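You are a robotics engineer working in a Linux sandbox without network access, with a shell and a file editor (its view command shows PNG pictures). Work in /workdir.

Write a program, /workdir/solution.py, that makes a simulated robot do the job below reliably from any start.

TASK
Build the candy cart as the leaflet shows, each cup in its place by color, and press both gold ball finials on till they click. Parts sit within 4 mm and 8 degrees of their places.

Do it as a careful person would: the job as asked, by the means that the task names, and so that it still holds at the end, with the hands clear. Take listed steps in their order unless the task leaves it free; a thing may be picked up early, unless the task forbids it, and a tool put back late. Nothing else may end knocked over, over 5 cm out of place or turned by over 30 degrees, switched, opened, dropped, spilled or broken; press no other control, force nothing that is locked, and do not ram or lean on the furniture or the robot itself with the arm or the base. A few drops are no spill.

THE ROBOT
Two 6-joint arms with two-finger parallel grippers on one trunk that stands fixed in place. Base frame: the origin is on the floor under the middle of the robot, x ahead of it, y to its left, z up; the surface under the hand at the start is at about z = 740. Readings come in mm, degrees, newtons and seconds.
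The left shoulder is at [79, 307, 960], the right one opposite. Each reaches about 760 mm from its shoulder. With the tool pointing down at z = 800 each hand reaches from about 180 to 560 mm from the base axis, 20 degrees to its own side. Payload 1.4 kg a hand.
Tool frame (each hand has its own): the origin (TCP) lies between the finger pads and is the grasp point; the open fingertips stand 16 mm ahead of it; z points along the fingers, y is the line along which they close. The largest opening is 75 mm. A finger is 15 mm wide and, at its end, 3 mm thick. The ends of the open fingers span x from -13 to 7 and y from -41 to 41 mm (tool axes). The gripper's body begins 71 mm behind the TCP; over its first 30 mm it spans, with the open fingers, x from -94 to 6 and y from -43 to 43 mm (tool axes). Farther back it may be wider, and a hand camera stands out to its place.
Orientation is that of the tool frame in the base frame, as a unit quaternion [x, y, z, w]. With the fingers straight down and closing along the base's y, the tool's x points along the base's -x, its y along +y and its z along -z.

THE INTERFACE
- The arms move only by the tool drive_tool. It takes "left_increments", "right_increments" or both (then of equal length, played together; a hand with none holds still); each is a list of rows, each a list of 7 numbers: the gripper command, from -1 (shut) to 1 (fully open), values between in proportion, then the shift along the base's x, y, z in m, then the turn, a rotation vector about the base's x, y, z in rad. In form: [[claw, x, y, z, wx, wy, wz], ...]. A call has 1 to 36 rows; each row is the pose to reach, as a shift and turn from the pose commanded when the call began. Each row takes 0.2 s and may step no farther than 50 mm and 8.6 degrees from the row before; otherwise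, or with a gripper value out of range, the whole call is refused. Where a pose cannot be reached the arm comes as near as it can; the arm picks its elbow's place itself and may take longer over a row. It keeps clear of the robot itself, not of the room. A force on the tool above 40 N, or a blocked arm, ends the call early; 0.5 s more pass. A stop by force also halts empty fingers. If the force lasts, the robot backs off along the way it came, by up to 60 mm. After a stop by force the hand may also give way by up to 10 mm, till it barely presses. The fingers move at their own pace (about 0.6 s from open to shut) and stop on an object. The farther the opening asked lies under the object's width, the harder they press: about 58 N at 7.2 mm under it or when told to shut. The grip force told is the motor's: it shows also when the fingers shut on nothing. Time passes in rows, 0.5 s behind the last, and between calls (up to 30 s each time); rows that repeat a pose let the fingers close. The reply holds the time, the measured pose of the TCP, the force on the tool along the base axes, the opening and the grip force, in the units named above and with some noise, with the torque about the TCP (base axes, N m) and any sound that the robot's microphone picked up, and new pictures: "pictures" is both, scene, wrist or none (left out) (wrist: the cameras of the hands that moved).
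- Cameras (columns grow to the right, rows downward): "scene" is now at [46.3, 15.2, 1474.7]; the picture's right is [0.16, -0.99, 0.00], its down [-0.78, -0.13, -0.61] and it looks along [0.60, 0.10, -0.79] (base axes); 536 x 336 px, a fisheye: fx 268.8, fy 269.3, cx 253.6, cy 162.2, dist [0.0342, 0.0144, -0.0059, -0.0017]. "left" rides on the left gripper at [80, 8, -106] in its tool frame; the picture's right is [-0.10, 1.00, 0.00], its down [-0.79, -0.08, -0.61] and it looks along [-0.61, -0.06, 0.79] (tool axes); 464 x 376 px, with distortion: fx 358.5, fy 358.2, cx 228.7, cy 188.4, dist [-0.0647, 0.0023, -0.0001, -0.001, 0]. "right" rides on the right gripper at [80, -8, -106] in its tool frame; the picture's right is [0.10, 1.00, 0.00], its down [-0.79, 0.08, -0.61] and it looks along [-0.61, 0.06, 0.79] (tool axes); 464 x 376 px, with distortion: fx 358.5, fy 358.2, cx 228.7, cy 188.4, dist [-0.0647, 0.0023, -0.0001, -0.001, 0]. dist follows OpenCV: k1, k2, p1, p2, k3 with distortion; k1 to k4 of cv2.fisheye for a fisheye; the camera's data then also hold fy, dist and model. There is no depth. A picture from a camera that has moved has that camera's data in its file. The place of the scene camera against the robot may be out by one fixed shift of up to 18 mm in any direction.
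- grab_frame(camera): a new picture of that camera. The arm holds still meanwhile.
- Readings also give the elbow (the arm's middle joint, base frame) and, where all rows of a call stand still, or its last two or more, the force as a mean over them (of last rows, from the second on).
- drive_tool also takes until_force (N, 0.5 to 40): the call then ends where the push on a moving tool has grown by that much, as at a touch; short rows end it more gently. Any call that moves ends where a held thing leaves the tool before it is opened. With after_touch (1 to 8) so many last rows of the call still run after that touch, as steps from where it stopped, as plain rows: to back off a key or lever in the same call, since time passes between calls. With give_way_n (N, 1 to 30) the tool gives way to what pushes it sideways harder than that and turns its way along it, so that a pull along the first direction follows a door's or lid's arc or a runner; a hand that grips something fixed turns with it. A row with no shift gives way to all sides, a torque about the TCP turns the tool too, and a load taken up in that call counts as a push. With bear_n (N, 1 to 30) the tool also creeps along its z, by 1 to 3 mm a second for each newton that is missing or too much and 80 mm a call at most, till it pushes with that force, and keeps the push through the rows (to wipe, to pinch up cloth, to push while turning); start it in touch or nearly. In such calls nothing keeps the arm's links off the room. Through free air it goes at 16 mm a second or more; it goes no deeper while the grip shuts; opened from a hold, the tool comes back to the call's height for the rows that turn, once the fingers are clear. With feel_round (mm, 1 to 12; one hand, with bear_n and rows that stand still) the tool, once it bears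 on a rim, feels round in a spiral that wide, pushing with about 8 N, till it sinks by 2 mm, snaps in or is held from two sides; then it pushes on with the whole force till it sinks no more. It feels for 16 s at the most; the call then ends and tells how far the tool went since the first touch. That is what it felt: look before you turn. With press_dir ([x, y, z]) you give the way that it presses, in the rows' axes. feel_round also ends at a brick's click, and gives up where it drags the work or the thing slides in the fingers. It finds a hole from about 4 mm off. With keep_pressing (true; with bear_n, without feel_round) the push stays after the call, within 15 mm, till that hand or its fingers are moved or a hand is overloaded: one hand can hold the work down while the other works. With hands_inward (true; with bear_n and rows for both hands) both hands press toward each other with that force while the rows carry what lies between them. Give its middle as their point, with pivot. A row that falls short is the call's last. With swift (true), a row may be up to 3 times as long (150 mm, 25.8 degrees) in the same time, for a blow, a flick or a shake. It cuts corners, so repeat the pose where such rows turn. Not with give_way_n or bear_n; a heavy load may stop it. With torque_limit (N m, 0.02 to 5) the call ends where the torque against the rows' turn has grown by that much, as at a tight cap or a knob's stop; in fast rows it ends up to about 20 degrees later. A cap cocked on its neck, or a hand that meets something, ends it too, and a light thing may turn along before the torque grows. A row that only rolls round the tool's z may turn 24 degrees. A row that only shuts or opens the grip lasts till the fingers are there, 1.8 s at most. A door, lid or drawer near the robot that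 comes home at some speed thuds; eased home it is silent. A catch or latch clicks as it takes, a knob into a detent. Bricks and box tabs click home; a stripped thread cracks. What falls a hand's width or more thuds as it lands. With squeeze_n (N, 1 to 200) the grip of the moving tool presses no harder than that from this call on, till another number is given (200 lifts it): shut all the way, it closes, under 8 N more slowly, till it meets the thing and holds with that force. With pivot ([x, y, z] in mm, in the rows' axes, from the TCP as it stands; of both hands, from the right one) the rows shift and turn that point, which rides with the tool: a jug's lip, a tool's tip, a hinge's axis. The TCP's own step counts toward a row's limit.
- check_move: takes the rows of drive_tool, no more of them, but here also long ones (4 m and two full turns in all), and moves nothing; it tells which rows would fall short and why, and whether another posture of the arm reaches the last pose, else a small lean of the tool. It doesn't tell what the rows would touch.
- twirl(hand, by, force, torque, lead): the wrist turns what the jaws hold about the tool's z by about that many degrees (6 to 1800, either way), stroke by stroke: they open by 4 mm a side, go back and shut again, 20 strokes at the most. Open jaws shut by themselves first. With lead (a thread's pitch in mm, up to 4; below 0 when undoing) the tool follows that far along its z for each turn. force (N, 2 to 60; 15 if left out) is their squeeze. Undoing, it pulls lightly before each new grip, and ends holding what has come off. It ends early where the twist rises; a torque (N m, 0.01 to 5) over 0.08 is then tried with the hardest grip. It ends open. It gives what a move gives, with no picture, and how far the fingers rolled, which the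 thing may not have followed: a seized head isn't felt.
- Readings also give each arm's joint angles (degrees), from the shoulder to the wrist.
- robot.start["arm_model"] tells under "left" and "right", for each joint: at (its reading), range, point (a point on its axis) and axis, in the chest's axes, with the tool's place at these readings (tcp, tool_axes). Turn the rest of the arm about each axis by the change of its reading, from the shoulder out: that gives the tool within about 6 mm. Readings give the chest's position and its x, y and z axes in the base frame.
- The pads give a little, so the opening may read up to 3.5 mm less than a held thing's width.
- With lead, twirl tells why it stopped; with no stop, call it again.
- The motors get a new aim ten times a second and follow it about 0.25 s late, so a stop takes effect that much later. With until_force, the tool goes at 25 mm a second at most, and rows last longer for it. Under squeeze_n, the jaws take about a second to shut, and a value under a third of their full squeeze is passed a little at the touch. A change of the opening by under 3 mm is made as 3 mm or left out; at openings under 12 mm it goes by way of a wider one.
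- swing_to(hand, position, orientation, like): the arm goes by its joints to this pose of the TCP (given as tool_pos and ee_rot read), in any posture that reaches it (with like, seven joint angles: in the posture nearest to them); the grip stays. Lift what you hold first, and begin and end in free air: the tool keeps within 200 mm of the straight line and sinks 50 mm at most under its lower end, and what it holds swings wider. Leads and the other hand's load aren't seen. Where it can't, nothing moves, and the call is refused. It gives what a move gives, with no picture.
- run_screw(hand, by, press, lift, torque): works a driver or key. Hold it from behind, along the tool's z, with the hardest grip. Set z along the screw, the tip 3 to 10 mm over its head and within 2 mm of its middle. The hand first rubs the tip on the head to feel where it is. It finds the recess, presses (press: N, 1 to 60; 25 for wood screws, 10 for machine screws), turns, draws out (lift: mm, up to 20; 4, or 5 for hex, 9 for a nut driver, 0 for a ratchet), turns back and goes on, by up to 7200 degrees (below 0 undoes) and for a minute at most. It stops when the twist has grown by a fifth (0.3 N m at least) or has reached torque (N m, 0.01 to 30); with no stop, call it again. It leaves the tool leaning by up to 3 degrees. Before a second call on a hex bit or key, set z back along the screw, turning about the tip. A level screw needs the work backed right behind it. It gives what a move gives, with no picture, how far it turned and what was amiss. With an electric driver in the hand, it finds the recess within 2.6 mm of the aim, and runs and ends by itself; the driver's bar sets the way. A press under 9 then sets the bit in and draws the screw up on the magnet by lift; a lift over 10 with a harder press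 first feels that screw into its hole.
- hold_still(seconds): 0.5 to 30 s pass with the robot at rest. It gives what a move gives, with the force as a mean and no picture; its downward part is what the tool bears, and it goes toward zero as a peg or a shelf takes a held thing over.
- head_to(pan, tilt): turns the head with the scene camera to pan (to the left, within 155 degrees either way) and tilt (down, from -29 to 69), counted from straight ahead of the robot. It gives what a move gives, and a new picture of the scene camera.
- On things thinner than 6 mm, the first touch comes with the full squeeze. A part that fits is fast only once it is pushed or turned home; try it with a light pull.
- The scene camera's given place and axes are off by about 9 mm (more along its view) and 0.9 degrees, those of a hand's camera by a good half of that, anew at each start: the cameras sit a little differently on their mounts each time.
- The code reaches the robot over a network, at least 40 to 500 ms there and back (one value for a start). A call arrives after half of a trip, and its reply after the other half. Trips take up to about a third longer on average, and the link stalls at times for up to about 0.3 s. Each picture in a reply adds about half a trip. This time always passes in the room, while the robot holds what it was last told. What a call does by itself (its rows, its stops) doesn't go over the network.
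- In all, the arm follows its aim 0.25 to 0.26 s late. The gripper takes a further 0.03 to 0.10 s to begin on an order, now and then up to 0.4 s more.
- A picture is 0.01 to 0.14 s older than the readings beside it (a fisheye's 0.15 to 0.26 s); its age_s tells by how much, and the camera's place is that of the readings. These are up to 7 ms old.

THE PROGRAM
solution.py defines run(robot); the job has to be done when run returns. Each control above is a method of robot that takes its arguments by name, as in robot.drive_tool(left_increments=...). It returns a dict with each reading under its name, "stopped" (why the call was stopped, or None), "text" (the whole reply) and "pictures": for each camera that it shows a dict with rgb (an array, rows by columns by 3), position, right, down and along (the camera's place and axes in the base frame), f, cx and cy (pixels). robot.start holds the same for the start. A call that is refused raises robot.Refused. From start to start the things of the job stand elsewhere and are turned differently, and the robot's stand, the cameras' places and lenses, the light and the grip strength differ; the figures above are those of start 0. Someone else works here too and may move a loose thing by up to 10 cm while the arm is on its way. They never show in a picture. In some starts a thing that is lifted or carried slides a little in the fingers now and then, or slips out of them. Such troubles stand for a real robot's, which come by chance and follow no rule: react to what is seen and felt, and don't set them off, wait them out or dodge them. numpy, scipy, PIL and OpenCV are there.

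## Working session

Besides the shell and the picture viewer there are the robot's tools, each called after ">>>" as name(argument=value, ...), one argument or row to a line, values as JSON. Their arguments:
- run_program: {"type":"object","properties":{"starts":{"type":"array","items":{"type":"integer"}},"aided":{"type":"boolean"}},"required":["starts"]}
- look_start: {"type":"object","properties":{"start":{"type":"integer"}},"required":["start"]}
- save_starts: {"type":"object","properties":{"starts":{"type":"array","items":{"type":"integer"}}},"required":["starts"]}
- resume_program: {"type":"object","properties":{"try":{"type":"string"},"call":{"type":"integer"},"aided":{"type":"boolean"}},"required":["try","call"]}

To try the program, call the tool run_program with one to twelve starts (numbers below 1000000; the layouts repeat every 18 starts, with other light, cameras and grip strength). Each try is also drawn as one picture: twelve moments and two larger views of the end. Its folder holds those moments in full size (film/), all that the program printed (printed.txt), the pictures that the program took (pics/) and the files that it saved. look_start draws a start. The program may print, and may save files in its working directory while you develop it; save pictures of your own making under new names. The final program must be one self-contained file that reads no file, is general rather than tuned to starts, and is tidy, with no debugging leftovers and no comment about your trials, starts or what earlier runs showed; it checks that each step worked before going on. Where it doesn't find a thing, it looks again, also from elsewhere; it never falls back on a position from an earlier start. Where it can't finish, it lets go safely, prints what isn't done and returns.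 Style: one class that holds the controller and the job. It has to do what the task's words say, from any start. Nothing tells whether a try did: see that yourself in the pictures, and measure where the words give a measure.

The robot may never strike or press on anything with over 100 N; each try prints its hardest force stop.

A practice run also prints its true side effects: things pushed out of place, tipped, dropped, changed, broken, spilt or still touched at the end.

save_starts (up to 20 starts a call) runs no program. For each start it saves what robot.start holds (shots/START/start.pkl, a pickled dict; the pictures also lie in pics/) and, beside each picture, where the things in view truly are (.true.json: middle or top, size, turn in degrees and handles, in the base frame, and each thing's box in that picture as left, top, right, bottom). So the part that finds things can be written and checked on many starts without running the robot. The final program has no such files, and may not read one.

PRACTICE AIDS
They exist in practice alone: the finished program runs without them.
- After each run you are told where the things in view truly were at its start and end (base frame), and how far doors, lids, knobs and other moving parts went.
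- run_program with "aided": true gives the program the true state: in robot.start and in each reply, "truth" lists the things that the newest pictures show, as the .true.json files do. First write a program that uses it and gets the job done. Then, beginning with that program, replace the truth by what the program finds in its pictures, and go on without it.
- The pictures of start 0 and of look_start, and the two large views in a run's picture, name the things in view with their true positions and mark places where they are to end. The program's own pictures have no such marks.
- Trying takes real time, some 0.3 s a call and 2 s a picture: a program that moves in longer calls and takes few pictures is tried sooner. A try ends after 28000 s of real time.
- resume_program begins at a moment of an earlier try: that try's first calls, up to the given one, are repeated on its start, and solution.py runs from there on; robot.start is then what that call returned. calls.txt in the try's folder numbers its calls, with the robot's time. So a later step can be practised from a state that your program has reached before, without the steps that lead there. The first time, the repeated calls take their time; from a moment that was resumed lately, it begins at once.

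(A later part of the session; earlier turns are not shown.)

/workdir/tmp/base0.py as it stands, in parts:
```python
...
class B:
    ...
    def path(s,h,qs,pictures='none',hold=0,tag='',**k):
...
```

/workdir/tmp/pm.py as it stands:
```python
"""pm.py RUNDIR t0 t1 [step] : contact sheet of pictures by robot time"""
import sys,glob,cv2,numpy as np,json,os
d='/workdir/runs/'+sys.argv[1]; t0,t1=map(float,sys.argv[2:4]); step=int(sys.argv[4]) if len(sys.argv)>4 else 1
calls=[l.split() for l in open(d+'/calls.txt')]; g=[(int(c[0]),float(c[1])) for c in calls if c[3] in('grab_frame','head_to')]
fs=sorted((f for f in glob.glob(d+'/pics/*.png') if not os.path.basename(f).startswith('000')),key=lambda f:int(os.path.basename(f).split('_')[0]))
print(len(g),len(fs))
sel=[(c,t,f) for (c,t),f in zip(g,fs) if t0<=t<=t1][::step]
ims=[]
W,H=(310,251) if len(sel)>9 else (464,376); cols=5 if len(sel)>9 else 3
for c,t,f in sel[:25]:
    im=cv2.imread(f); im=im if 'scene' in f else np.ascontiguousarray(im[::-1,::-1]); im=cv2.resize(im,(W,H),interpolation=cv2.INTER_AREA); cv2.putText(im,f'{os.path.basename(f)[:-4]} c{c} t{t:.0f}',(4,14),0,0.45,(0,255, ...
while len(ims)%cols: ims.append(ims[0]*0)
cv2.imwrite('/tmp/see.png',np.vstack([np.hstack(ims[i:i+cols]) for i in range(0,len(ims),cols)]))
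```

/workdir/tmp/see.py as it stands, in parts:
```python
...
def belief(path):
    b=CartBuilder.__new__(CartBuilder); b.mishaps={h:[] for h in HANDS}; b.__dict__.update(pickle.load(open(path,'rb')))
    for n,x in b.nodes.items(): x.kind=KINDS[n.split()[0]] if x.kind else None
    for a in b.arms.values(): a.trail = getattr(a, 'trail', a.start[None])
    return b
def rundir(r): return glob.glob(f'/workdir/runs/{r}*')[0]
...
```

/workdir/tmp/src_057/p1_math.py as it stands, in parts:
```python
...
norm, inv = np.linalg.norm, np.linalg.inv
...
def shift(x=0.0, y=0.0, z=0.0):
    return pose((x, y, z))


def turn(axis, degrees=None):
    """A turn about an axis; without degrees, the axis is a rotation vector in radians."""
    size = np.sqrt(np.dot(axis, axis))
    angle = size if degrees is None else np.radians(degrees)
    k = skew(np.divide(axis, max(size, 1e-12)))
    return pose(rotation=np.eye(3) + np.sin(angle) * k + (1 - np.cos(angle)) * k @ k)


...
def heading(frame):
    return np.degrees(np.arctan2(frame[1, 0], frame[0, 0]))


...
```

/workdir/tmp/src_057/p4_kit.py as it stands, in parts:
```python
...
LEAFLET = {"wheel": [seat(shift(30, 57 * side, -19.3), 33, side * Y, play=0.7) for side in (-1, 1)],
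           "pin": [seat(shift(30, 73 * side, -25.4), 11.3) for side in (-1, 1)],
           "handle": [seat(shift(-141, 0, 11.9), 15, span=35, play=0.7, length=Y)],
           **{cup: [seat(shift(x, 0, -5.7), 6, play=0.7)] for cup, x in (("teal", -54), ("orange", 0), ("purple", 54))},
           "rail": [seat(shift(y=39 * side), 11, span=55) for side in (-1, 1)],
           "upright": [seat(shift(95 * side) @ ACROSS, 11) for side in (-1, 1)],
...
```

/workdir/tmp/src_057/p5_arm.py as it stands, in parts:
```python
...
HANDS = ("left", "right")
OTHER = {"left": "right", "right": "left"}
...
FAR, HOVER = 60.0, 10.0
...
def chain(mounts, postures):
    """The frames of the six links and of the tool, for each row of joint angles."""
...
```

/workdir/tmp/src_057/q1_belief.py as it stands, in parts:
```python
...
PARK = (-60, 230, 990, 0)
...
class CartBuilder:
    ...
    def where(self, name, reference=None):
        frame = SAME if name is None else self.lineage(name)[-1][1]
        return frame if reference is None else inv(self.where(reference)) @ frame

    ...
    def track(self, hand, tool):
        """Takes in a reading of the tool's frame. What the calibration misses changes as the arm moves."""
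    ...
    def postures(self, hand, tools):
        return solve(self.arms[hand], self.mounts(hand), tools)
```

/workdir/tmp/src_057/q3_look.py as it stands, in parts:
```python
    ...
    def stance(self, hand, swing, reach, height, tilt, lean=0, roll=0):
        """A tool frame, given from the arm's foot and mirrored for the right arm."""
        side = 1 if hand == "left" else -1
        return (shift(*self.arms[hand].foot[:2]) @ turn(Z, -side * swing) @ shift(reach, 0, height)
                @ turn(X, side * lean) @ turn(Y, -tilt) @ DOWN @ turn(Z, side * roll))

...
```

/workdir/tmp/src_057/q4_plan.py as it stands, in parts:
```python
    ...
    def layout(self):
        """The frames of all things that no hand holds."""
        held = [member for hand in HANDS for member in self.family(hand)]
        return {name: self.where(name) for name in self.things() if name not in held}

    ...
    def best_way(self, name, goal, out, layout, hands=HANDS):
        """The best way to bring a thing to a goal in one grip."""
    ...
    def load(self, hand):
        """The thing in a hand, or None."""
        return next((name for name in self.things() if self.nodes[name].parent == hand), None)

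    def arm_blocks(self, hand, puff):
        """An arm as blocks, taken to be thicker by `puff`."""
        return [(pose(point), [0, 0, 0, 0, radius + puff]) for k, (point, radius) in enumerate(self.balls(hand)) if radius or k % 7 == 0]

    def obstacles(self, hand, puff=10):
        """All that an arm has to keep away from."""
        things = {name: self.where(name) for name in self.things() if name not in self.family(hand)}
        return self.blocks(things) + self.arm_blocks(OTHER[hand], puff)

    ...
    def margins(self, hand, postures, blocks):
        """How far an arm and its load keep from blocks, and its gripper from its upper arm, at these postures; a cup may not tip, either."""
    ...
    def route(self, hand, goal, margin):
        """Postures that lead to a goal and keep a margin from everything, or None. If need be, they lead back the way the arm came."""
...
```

View /tmp/see.png

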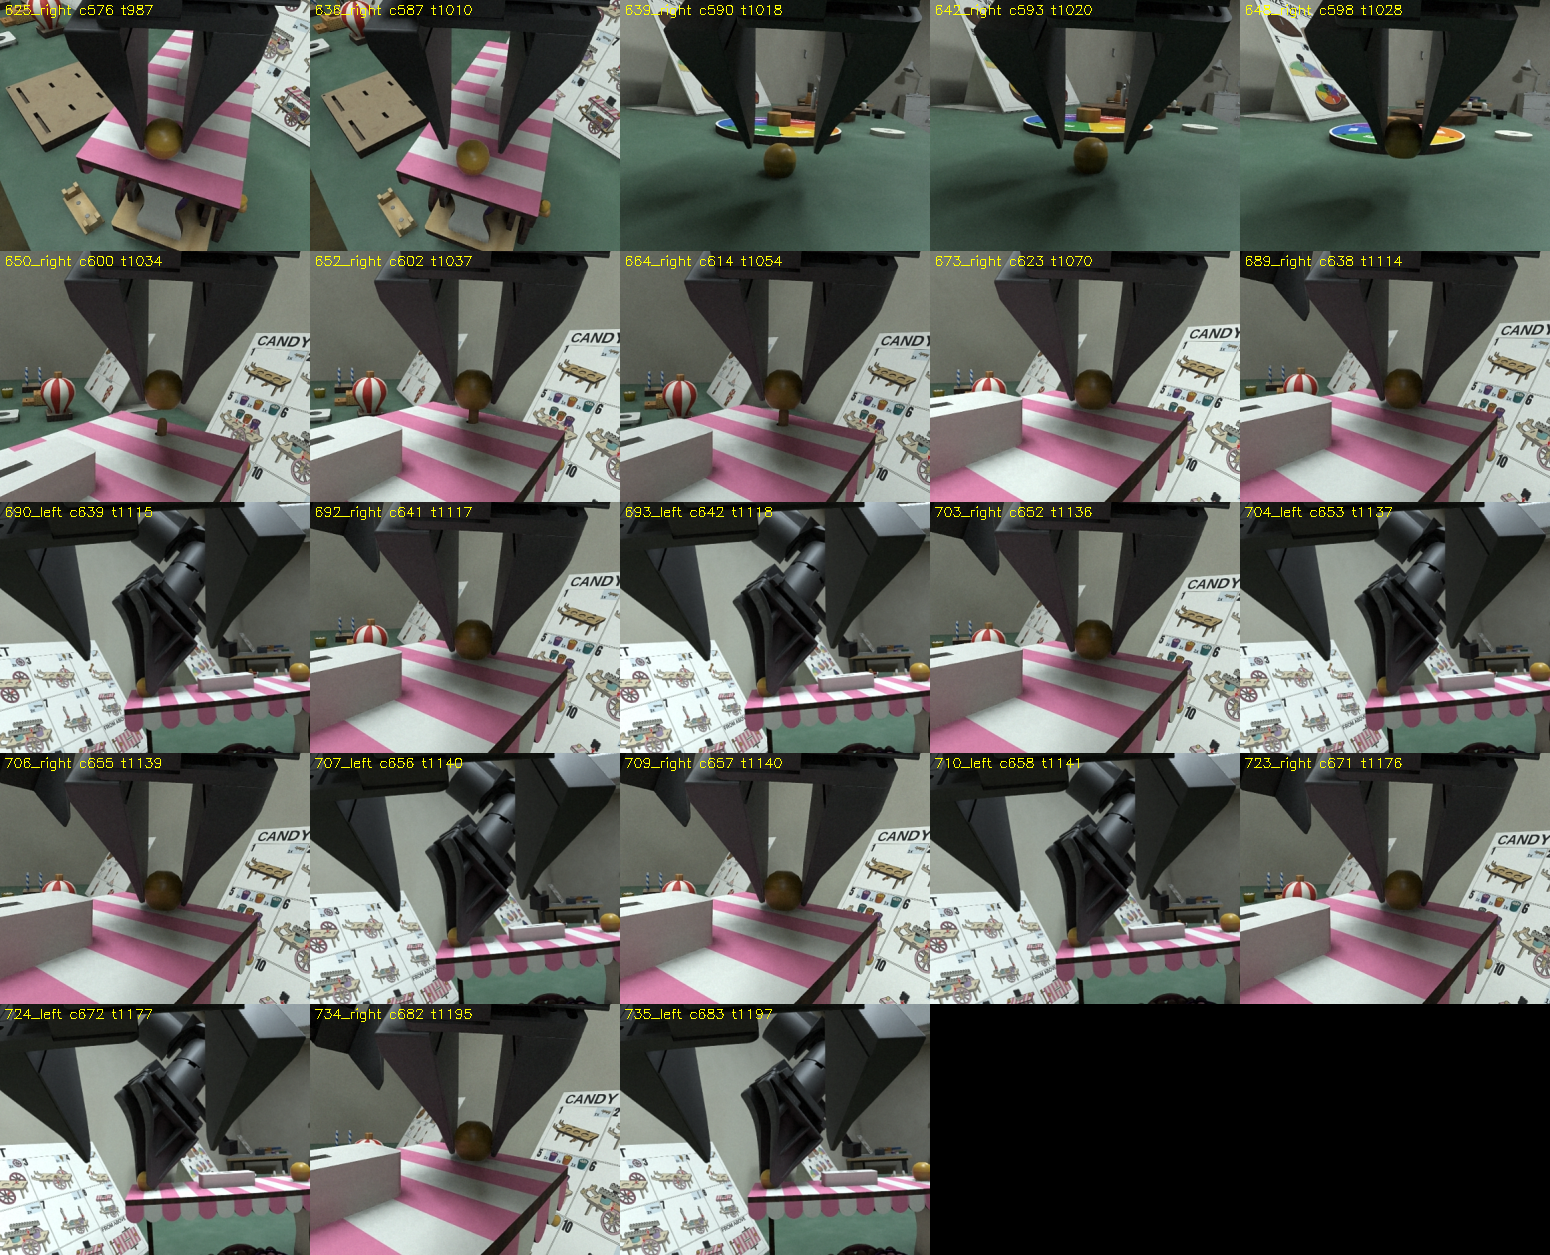

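```bash
cd /workdir/runs; grep -h "  press" 04[0-9]*/dbg.txt 05*/dbg.txt | cut -c1-140 | awk '{print}' | sort -k4,4 | awk 'NR%2==0' | head -70; echo; grep -A1 -h "click\|snap" 0[345]*/dbg.txt | grep -v "^--" | grep -v "!!" | awk '{print $2}' | sort | uniq -c; grep -h "click\|snap" 0[345]*/dbg.txt | cut -d' ' -f2- | cut -c1-150| sort | uniq -c | sort -rn | head
```

```text
[478]   press True F12 soft 1.4 [0.1 0.2 1.3 1. ] -> [-0.9  2.5  0.5  0.6]
[524]   press True F12 soft 0.4 [-0.7 -0.   1.2  0.3] -> [ 0.5  0.2 -0.3  0.5]
[549]   press True F12 soft 0.0 [-0.6  1.   2.   0.2] -> [-0.   1.4  1.3  0.2]
[584]   press True F12 soft 0.0 [-0.3 -0.4  2.2  0.4] -> [ 1.   1.4 -0.7  0.9]
[652]   press True F12 soft 0.0 [-0.7  0.6  2.1  0.3] -> [-0.5  1.9 -1.2  0.4]
[695]   press True F12 soft 4.9 [-0.2 -0.2  1.5  1. ] -> [ 1.3  0.1 -1.   1. ]
[725]   press True F12 soft 4.0 [0.3 0.2 3.3 0.5] -> [-0.3 -0.  -0.3  0.8]
[752]   press True F12 soft 0.0 [0.6 0.6 2.1 0.5] -> [-0.  -0.1  0.9  0.5]
[935]   press True F12 soft 0.0 [ 0.4 -0.5  0.8  0.3] -> [0.1 0.2 0.1 0.5]
[507]   press True F15 soft 5.1 [0.2 0.4 1.8 0.8] -> [-1.2 -0.5  0.8  1.1]
[537]   press True F15 soft 0.0 [-0.2  0.8  1.9  0.1] -> [0.7 1.2 0.6 0.2]
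[570]   press True F15 soft 0.0 [-0.6  0.4  1.8  0.2] -> [-1.9  2.2 -0.3  0.5]
[574]   press True F15 soft 0.0 [-0.6  0.7  0.9  0.6] -> [-0.5  0.9 -0.6  0.5]
[695]   press True F15 soft 8.1 [-0.4  0.5  1.6  0.5] -> [-0.8  0.7 -2.2  0.7]
[928]   press True F15 soft 2.3 [0.5 0.6 1.6 0.2] -> [-1.   0.6 -0.9  0.6]
[577]   press True F18 soft 0.0 [ 0.4 -0.3  1.2  0.4] -> [ 1.4 -0.8  0.5  0.6]
[601]   press True F18 soft 7.8 [ 0.4 -0.5  1.4  0.3] -> [-2.5 -1.8 -1.3  1.1]
[746]   press True F18 soft 0.0 [-0.1  0.3  1.3  0.3] -> [1.1 2.3 0.4 1. ]
[832]   press True F18 soft 0.0 [-0.5  0.5  2.7  0.2] -> [ 0.8  0.4 -0.4  0.3]
[601]   press True F21 soft 0.0 [ 1.  -0.6  1.4  0.3] -> [-0.7  0.2 -0.5  0.7]
[706]   press True F21 soft 2.0 [0.6 0.7 1.2 0.6] -> [-0.1  1.2 -1.   0.8]
[729]   press True F21 soft 0.0 [ 0.9 -0.3  2.4  0.1] -> [ 0.1 -0.6 -0.4  0.4]
[650]   press True F24 soft 2.0 [-0.3  0.6  1.3  0.4] -> [-1.8 -0.5 -1.4  0.2]
[774]   press True F24 soft 0.0 [0.6 1.  2.5 1. ] -> [ 1.6  0.9 -0.2  1. ]
[497]   press True F9 soft 0.0 [0.7 0.7 1.  0.2] -> [ 1.1 -0.5 -0.9  0.3]
[533]   press True F9 soft 0.2 [0.5 0.7 1.2 0.3] -> [ 0.7  1.4 -0.4  0.5]

    113 press
    113 !! None {'heard': 'snap'} []
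```

```bash
cd /workdir/tmp; python3 pm.py 057_start135 470 720 2
```

```text
201 201
```

View /tmp/see.png

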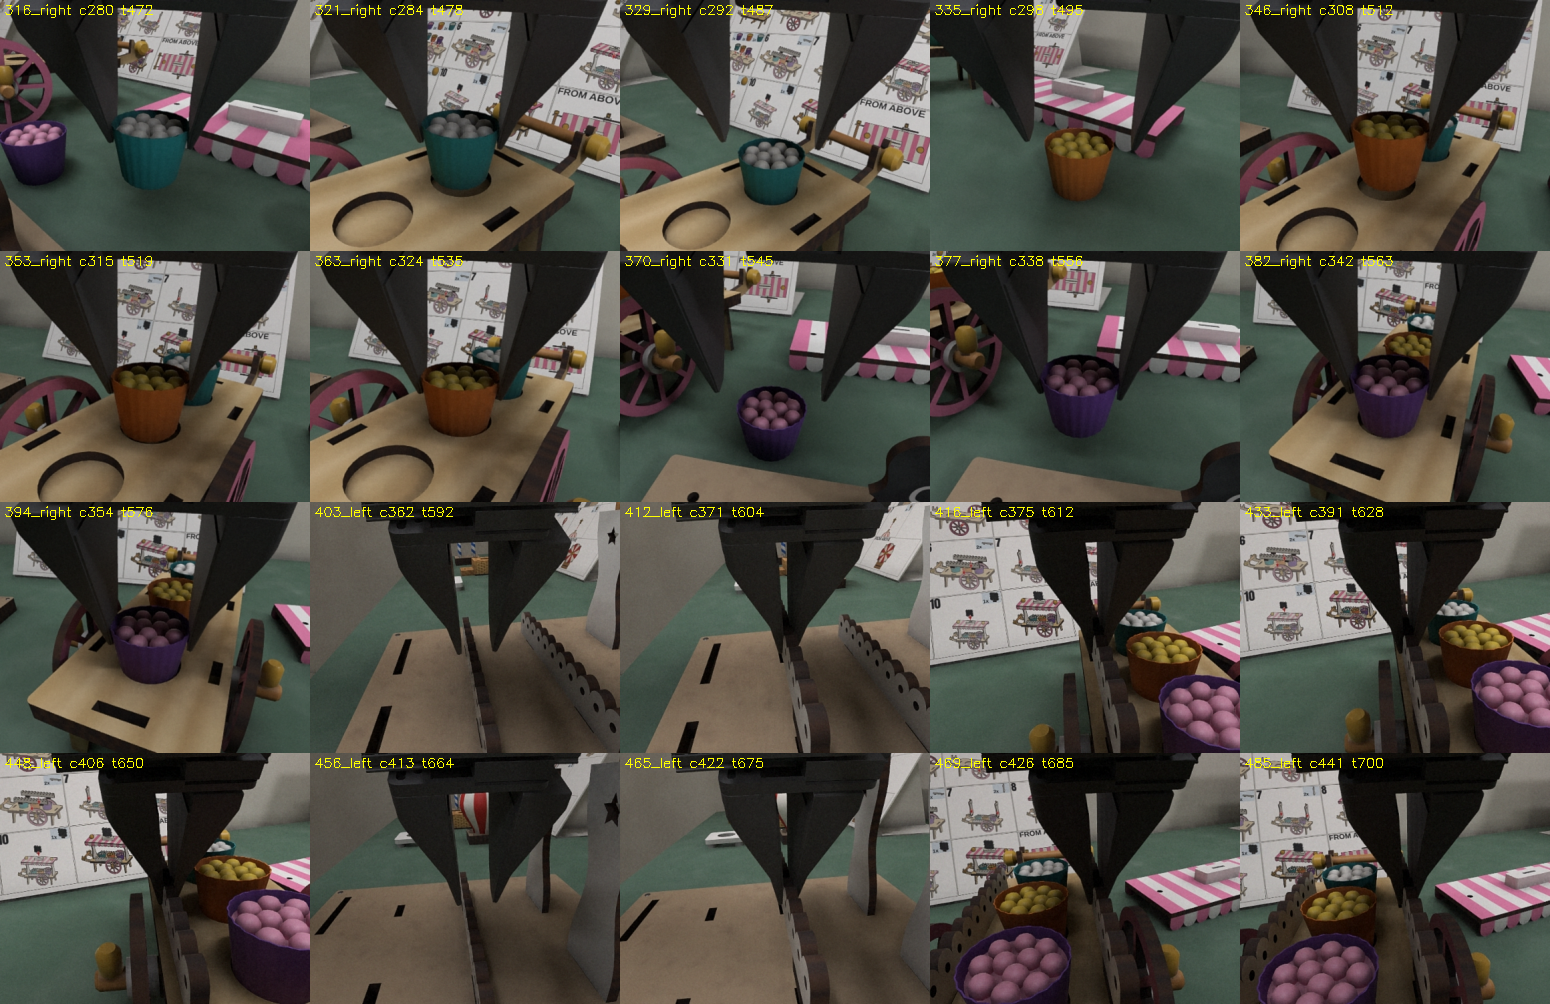

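```bash
cd /workdir/tmp; python3 pm.py 057_start135 508 566 1; awk '$2>505 && $2<545' ../runs/057_start135/calls.txt | awk '{printf "%s:%s%s ", $1,$2,substr($4,1,1)}'
```

```text
201 201
305:507.0d 306:507.0g 307:512.1d 308:512.1g 309:514.1d 310:514.1g 311:515.8d 312:517.1d 313:518.3d 314:519.3d 315:519.3g 316:521.0d 317:521.9d 318:522.9d 319:523.0g 320:524.6d 321:532.0d 322:533.4d 323:534.5d 324:534.6g 325:536.3d 326:537.9d 327:539.9d 328:539.9g 329:542.5d 
```

View /tmp/see.png

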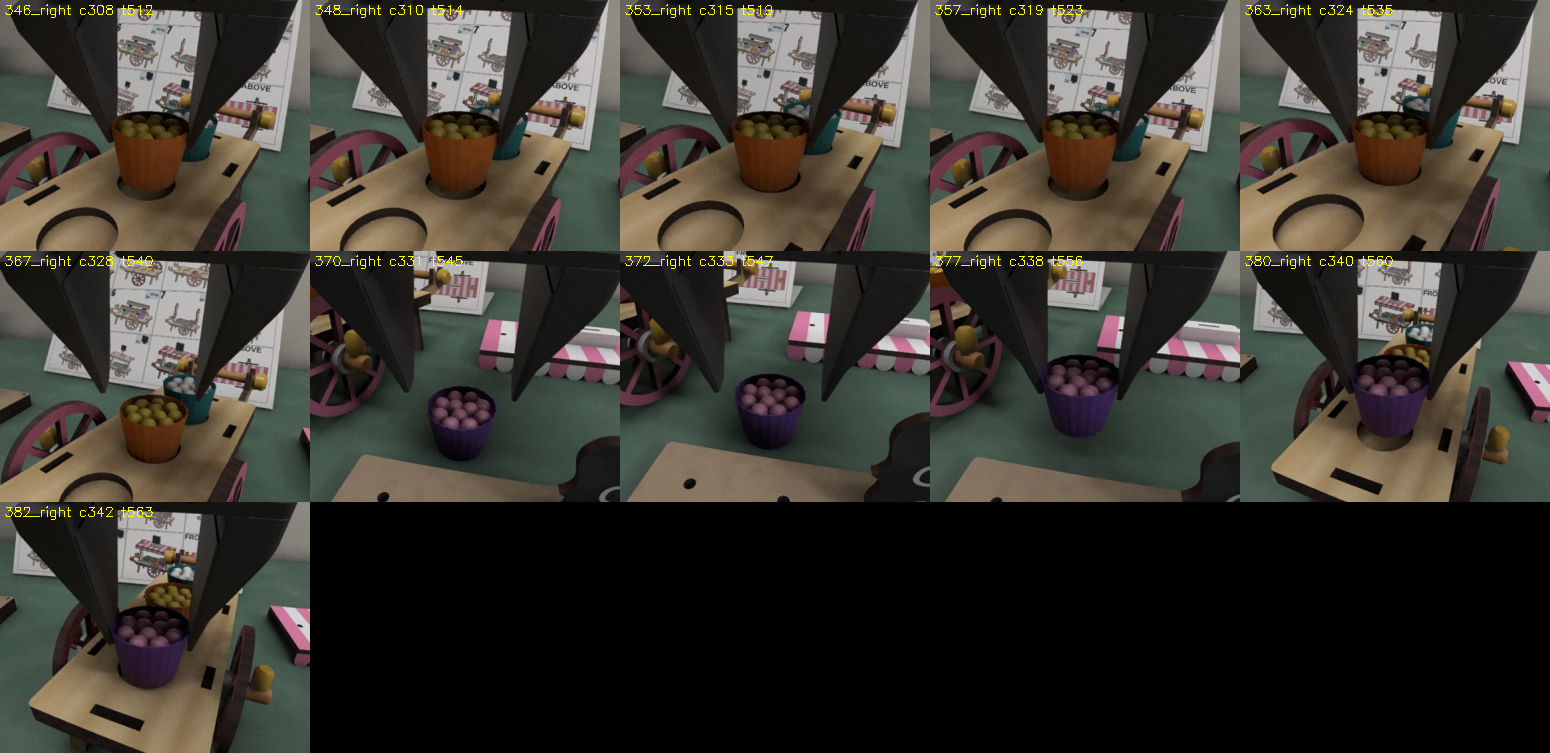

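```bash
cd /workdir/tmp; python3 pm.py 057_start135 570 900 2
```

```text
201 201
```

View /tmp/see.png

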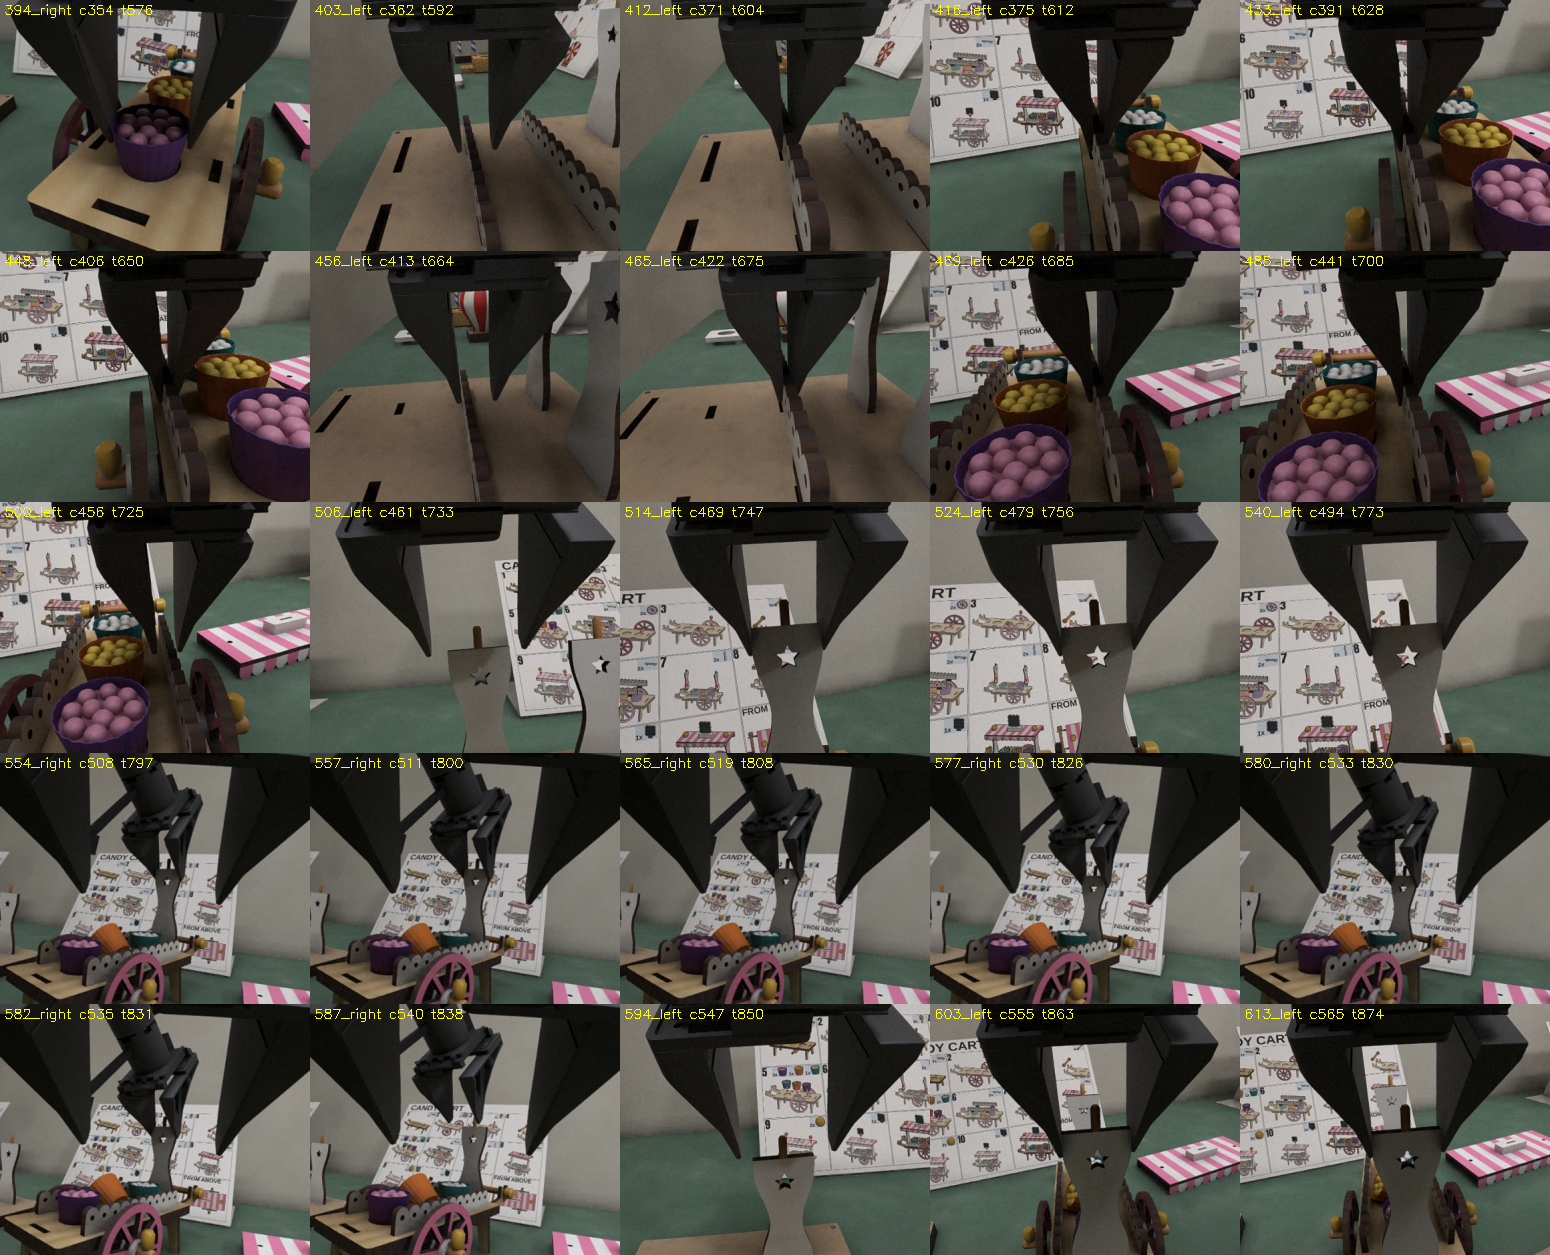

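```bash
cd /workdir/tmp; cat > cams.py <<'EOF'
import sys,glob,json,os,numpy as np
from scipy.spatial.transform import Rotation
np.set_printoptions(precision=2,suppress=True)
d='/workdir/runs/'+sys.argv[1]; t0,t1=map(float,sys.argv[2:4])
calls=[l.split() for l in open(d+'/calls.txt')]; g=[(int(c[0]),float(c[1])) for c in calls if c[3] in('grab_frame','head_to')]
fs=sorted((f for f in glob.glob(d+'/pics/*.json') if not os.path.basename(f).startswith('000')),key=lambda f:int(os.path.basename(f).split('_')[0]))
for (c,t),f in zip(g,fs):
    if t0<=t<=t1 and 'scene' not in f:
        j=json.load(open(f)); s=1 if 'left' in f else -1
        C=np.array([[-0.10*s,1,0],[-0.79,-0.08*s,-0.61],[-0.61,-0.06*s,0.79]]).T; R=np.array([j['right'],j['down'],j['along']]).T@np.linalg.inv(C)
        print(os.path.basename(f),c,t,'cam',np.array(j['position']),'tcp',(np.array(j['position'])-R@[80,8*s,-106]).round(0),'z',R[:,2],'x',R[:,0])
EOF
python3 cams.py 057_start135 715 800;  awk '$2>722 && $2<800' ../runs/057_start135/calls.txt | awk '{printf "%s:%s%s ", $1,$2,substr($4,1,1)}'; python3 pm.py 057_start135 720 798 1
```

```text
496_left.json 452 718.3 cam [387.2 -13.3 881.6] tcp [502. -57. 830.] z [ 0.48 -0.15 -0.87] x [-0.82  0.25 -0.5 ]
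500_left.json 456 724.7 cam [373.5  -6.8 904.3] tcp [488. -50. 853.] z [ 0.48 -0.14 -0.87] x [-0.82  0.26 -0.5 ]
504_left.json 459 731.7 cam [416.4 363.9 898. ] tcp [549. 353. 892.] z [ 0.77 -0.01 -0.64] x [-0.63  0.03 -0.77]
506_left.json 461 733.1 cam [422.8 363.3 893. ] tcp [555. 353. 887.] z [ 0.77  0.   -0.64] x [-0.63  0.03 -0.77]
512_left.json 467 742.2 cam [443.5 363.  897.8] tcp [576. 351. 893.] z [ 0.78 -0.01 -0.63] x [-0.63  0.03 -0.77]
514_left.json 469 746.8 cam [472.4   7.7 947.5] tcp [597. -38. 941.] z [ 0.74 -0.22 -0.64] x [-0.61  0.19 -0.77]
516_left.json 471 749.0 cam [470.5   8.1 938.9] tcp [595. -37. 931.] z [ 0.74 -0.21 -0.65] x [-0.61  0.19 -0.76]
524_left.json 479 756.5 cam [471.9   5.3 937.7] tcp [597. -40. 932.] z [ 0.74 -0.22 -0.64] x [-0.61  0.19 -0.77]
534_left.json 489 767.5 cam [474.1   7.9 938.9] tcp [599. -38. 934.] z [ 0.75 -0.22 -0.63] x [-0.6   0.19 -0.77]
540_left.json 494 772.8 cam [472.4   9.5 937. ] tcp [597. -37. 931.] z [ 0.75 -0.21 -0.64] x [-0.6   0.21 -0.77]
553_left.json 507 795.9 cam [472.4  10.9 936.1] tcp [596. -38. 931.] z [ 0.74 -0.24 -0.63] x [-0.59  0.2  -0.78]
554_right.json 508 796.7 cam [ 237.2 -126.5  898. ] tcp [365. -90. 906.] z [ 0.79  0.26 -0.55] x [-0.57 -0.01 -0.82]
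556_left.json 510 799.1 cam [470.7  14.6 936.6] tcp [594. -35. 931.] z [ 0.74 -0.24 -0.64] x [-0.6   0.21 -0.77]
557_right.json 511 799.7 cam [ 237.  -126.5  897.9] tcp [365. -90. 906.] z [ 0.79  0.26 -0.55] x [-0.57 -0.01 -0.82]
455:724.6d 456:724.7g 457:727.4d 458:731.6d 459:731.7g 460:733.0d 461:733.1g 462:735.8d 463:736.8d 464:737.8d 465:740.1d 466:742.1d 467:742.2g 468:746.8d 469:746.8g 470:748.9d 471:749.0g 472:750.6d 473:751.6d 474:752.5d 475:753.5d 476:754.5d 477:755.5d 478:756.4d 479:756.5g 480:758.0d 481:759.0d 482:760.0d 483:761.0d 484:762.0d 485:763.1d 486:765.3d 487:766.2d 488:767.4d 489:767.5g 490:769.6d 491:770.8d 492:771.8d 493:772.8d 494:772.8g 495:774.5d 496:775.4d 497:776.4d 498:777.4d 499:778.4d 500:779.4d 501:780.4d 502:787.8d 503:788.9d 504:790.1d 505:791.7d 506:795.8d 507:795.9g 508:796.7g 509:799.0d 510:799.1g 511:799.7g 201 201
```

View /tmp/see.png

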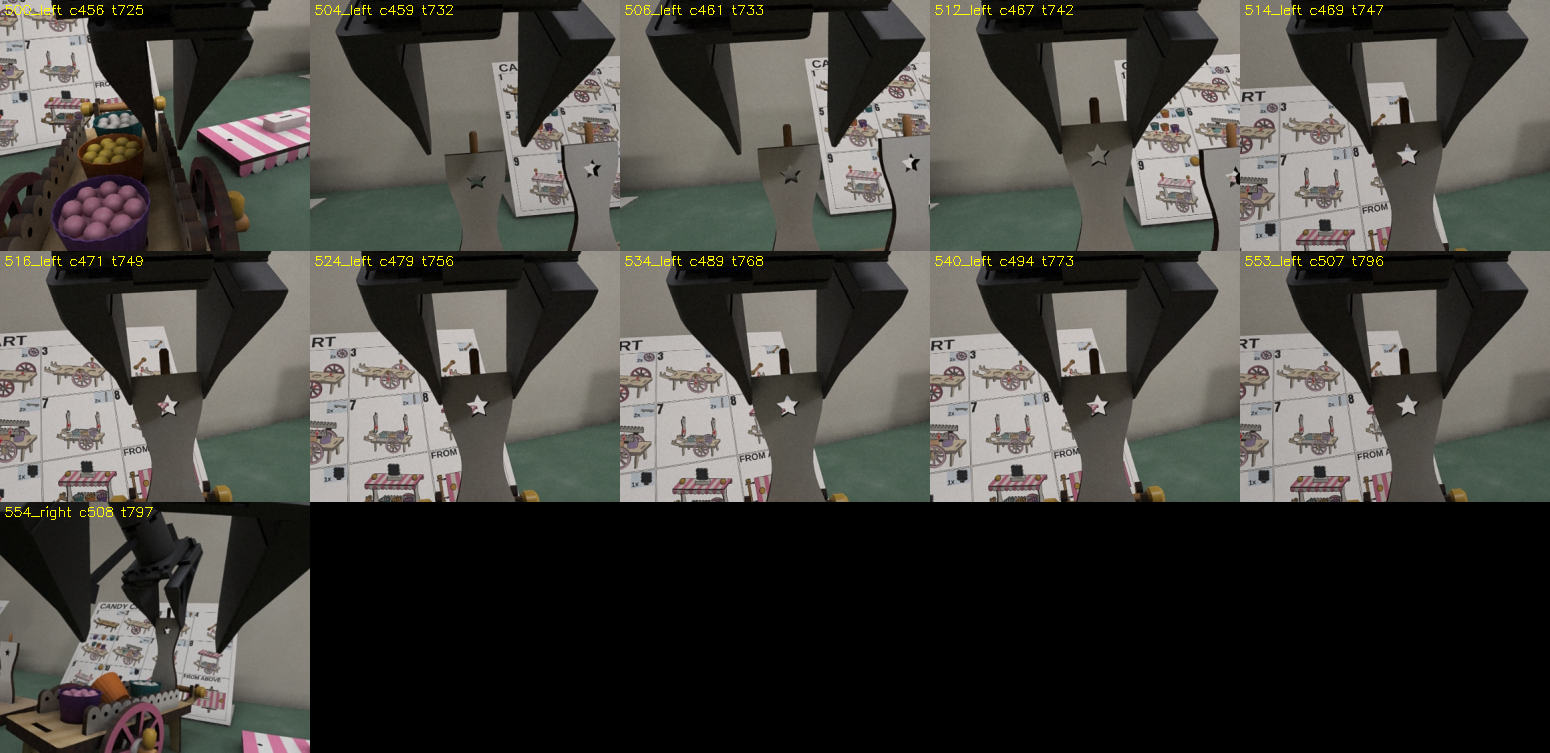

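```bash
cd /workdir/tmp; export OMP_NUM_THREADS=1; ls -d ../runs/*_start{9,63,81,99,117,27,45} 2>/dev/null; for d in ../runs/*_start{117,63}; do grep -H "== step board" $d/dbg.txt; done; python3 cams.py 057_start135 1190 1270; awk '$2>1180' ../runs/057_start135/calls.txt | awk '{printf "%s:%s%s ", $1,$2,substr($4,1,1)}'
```

```text
../runs/017_start9
../runs/035_start63
../runs/046_start117
../runs/046_start117/dbg.txt:[733] == step board t=1359
../runs/035_start63/dbg.txt:[607] == step board t=1081
763:1180.3d 764:1182.1d 765:1190.0d 766:1197.9d 767:1205.9d 768:1213.8d 769:1221.6d 770:1229.8d 771:1238.0d 772:1245.8d 773:1253.6d 774:1261.9d 775:1263.1d 776:1264.3d 777:1265.5d 
```

```bash
cd /workdir/tmp; export OMP_NUM_THREADS=1; cat > tfree.py <<'EOF'
from see import *
import time
b=belief(rundir('046_start117')+'/ck733.pkl'); b.troubles=0
print(b.where('deck')[:3,3],heading(b.where('deck')),b.where('board')[:3,3])
b.nodes['deck'].frame=shift(509,-6,806)@turn(Z,163.3)
for h in HANDS:
    b.track(h, chain(b.arms[h].mounts, b.postures(h,b.stance(h,*PARK))[0])[0,6])
place=LEAFLET['board'][0]; layout=b.layout()
for hands in (['left'],['right']):
    base=layout['canopy']; way=b.best_way('board',base@place.frame,base[:3,:3]@place.out,layout,hands); hand=way.hand
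    tool=b.where('board')@way.hold@shift(z=-way.grip.depth-HOVER); print(hand,way.cost,way.number,tool[:3,3],tool[:3,2],tool[:3,0])
    if np.isfinite(way.cost):
        b.arms[hand].opening=b.arms[hand].width=18
        (goal,),(room,)=b.postures(hand,tool); print('room',room,goal,b.margins(hand,np.array([b.arms[hand].posture,goal]),b.obstacles(hand)), b.margins(hand,goal[None],b.arm_blocks(OTHER[hand],10)))
        for m in (25,12,6):
            t=time.time(); p=b.route(hand,goal,m); print(m,None if p is None else len(p),round(time.time()-t,1))
EOF
python3 tfree.py
```

```text
[505.43 -25.   805.27] 164.56190029712613 [ 385.51 -236.36  758.23]
left 1.8085783784709517 9 [ 385.4  -190.58  826.74] [ 0.   -0.77 -0.64] [ 0.    0.64 -0.77]
room 37.70224512250384 [ 50.52  51.5   75.17   9.85  60.1  -29.25] [40.87  8.19] [60.]
25 None 2.3
12 None 2.4
6 None 2.3
right 1.9684820437712387 9 [ 385.35 -282.26  826.66] [ 0.    0.77 -0.64] [ 0.   -0.64 -0.77]
room 10.377738713154315 [ -16.42   30.04  110.21   56.48   39.12 -107.62] [42.86  8.18] [60.]
25 1 0.0
12 1 0.0
6 1 0.0
```

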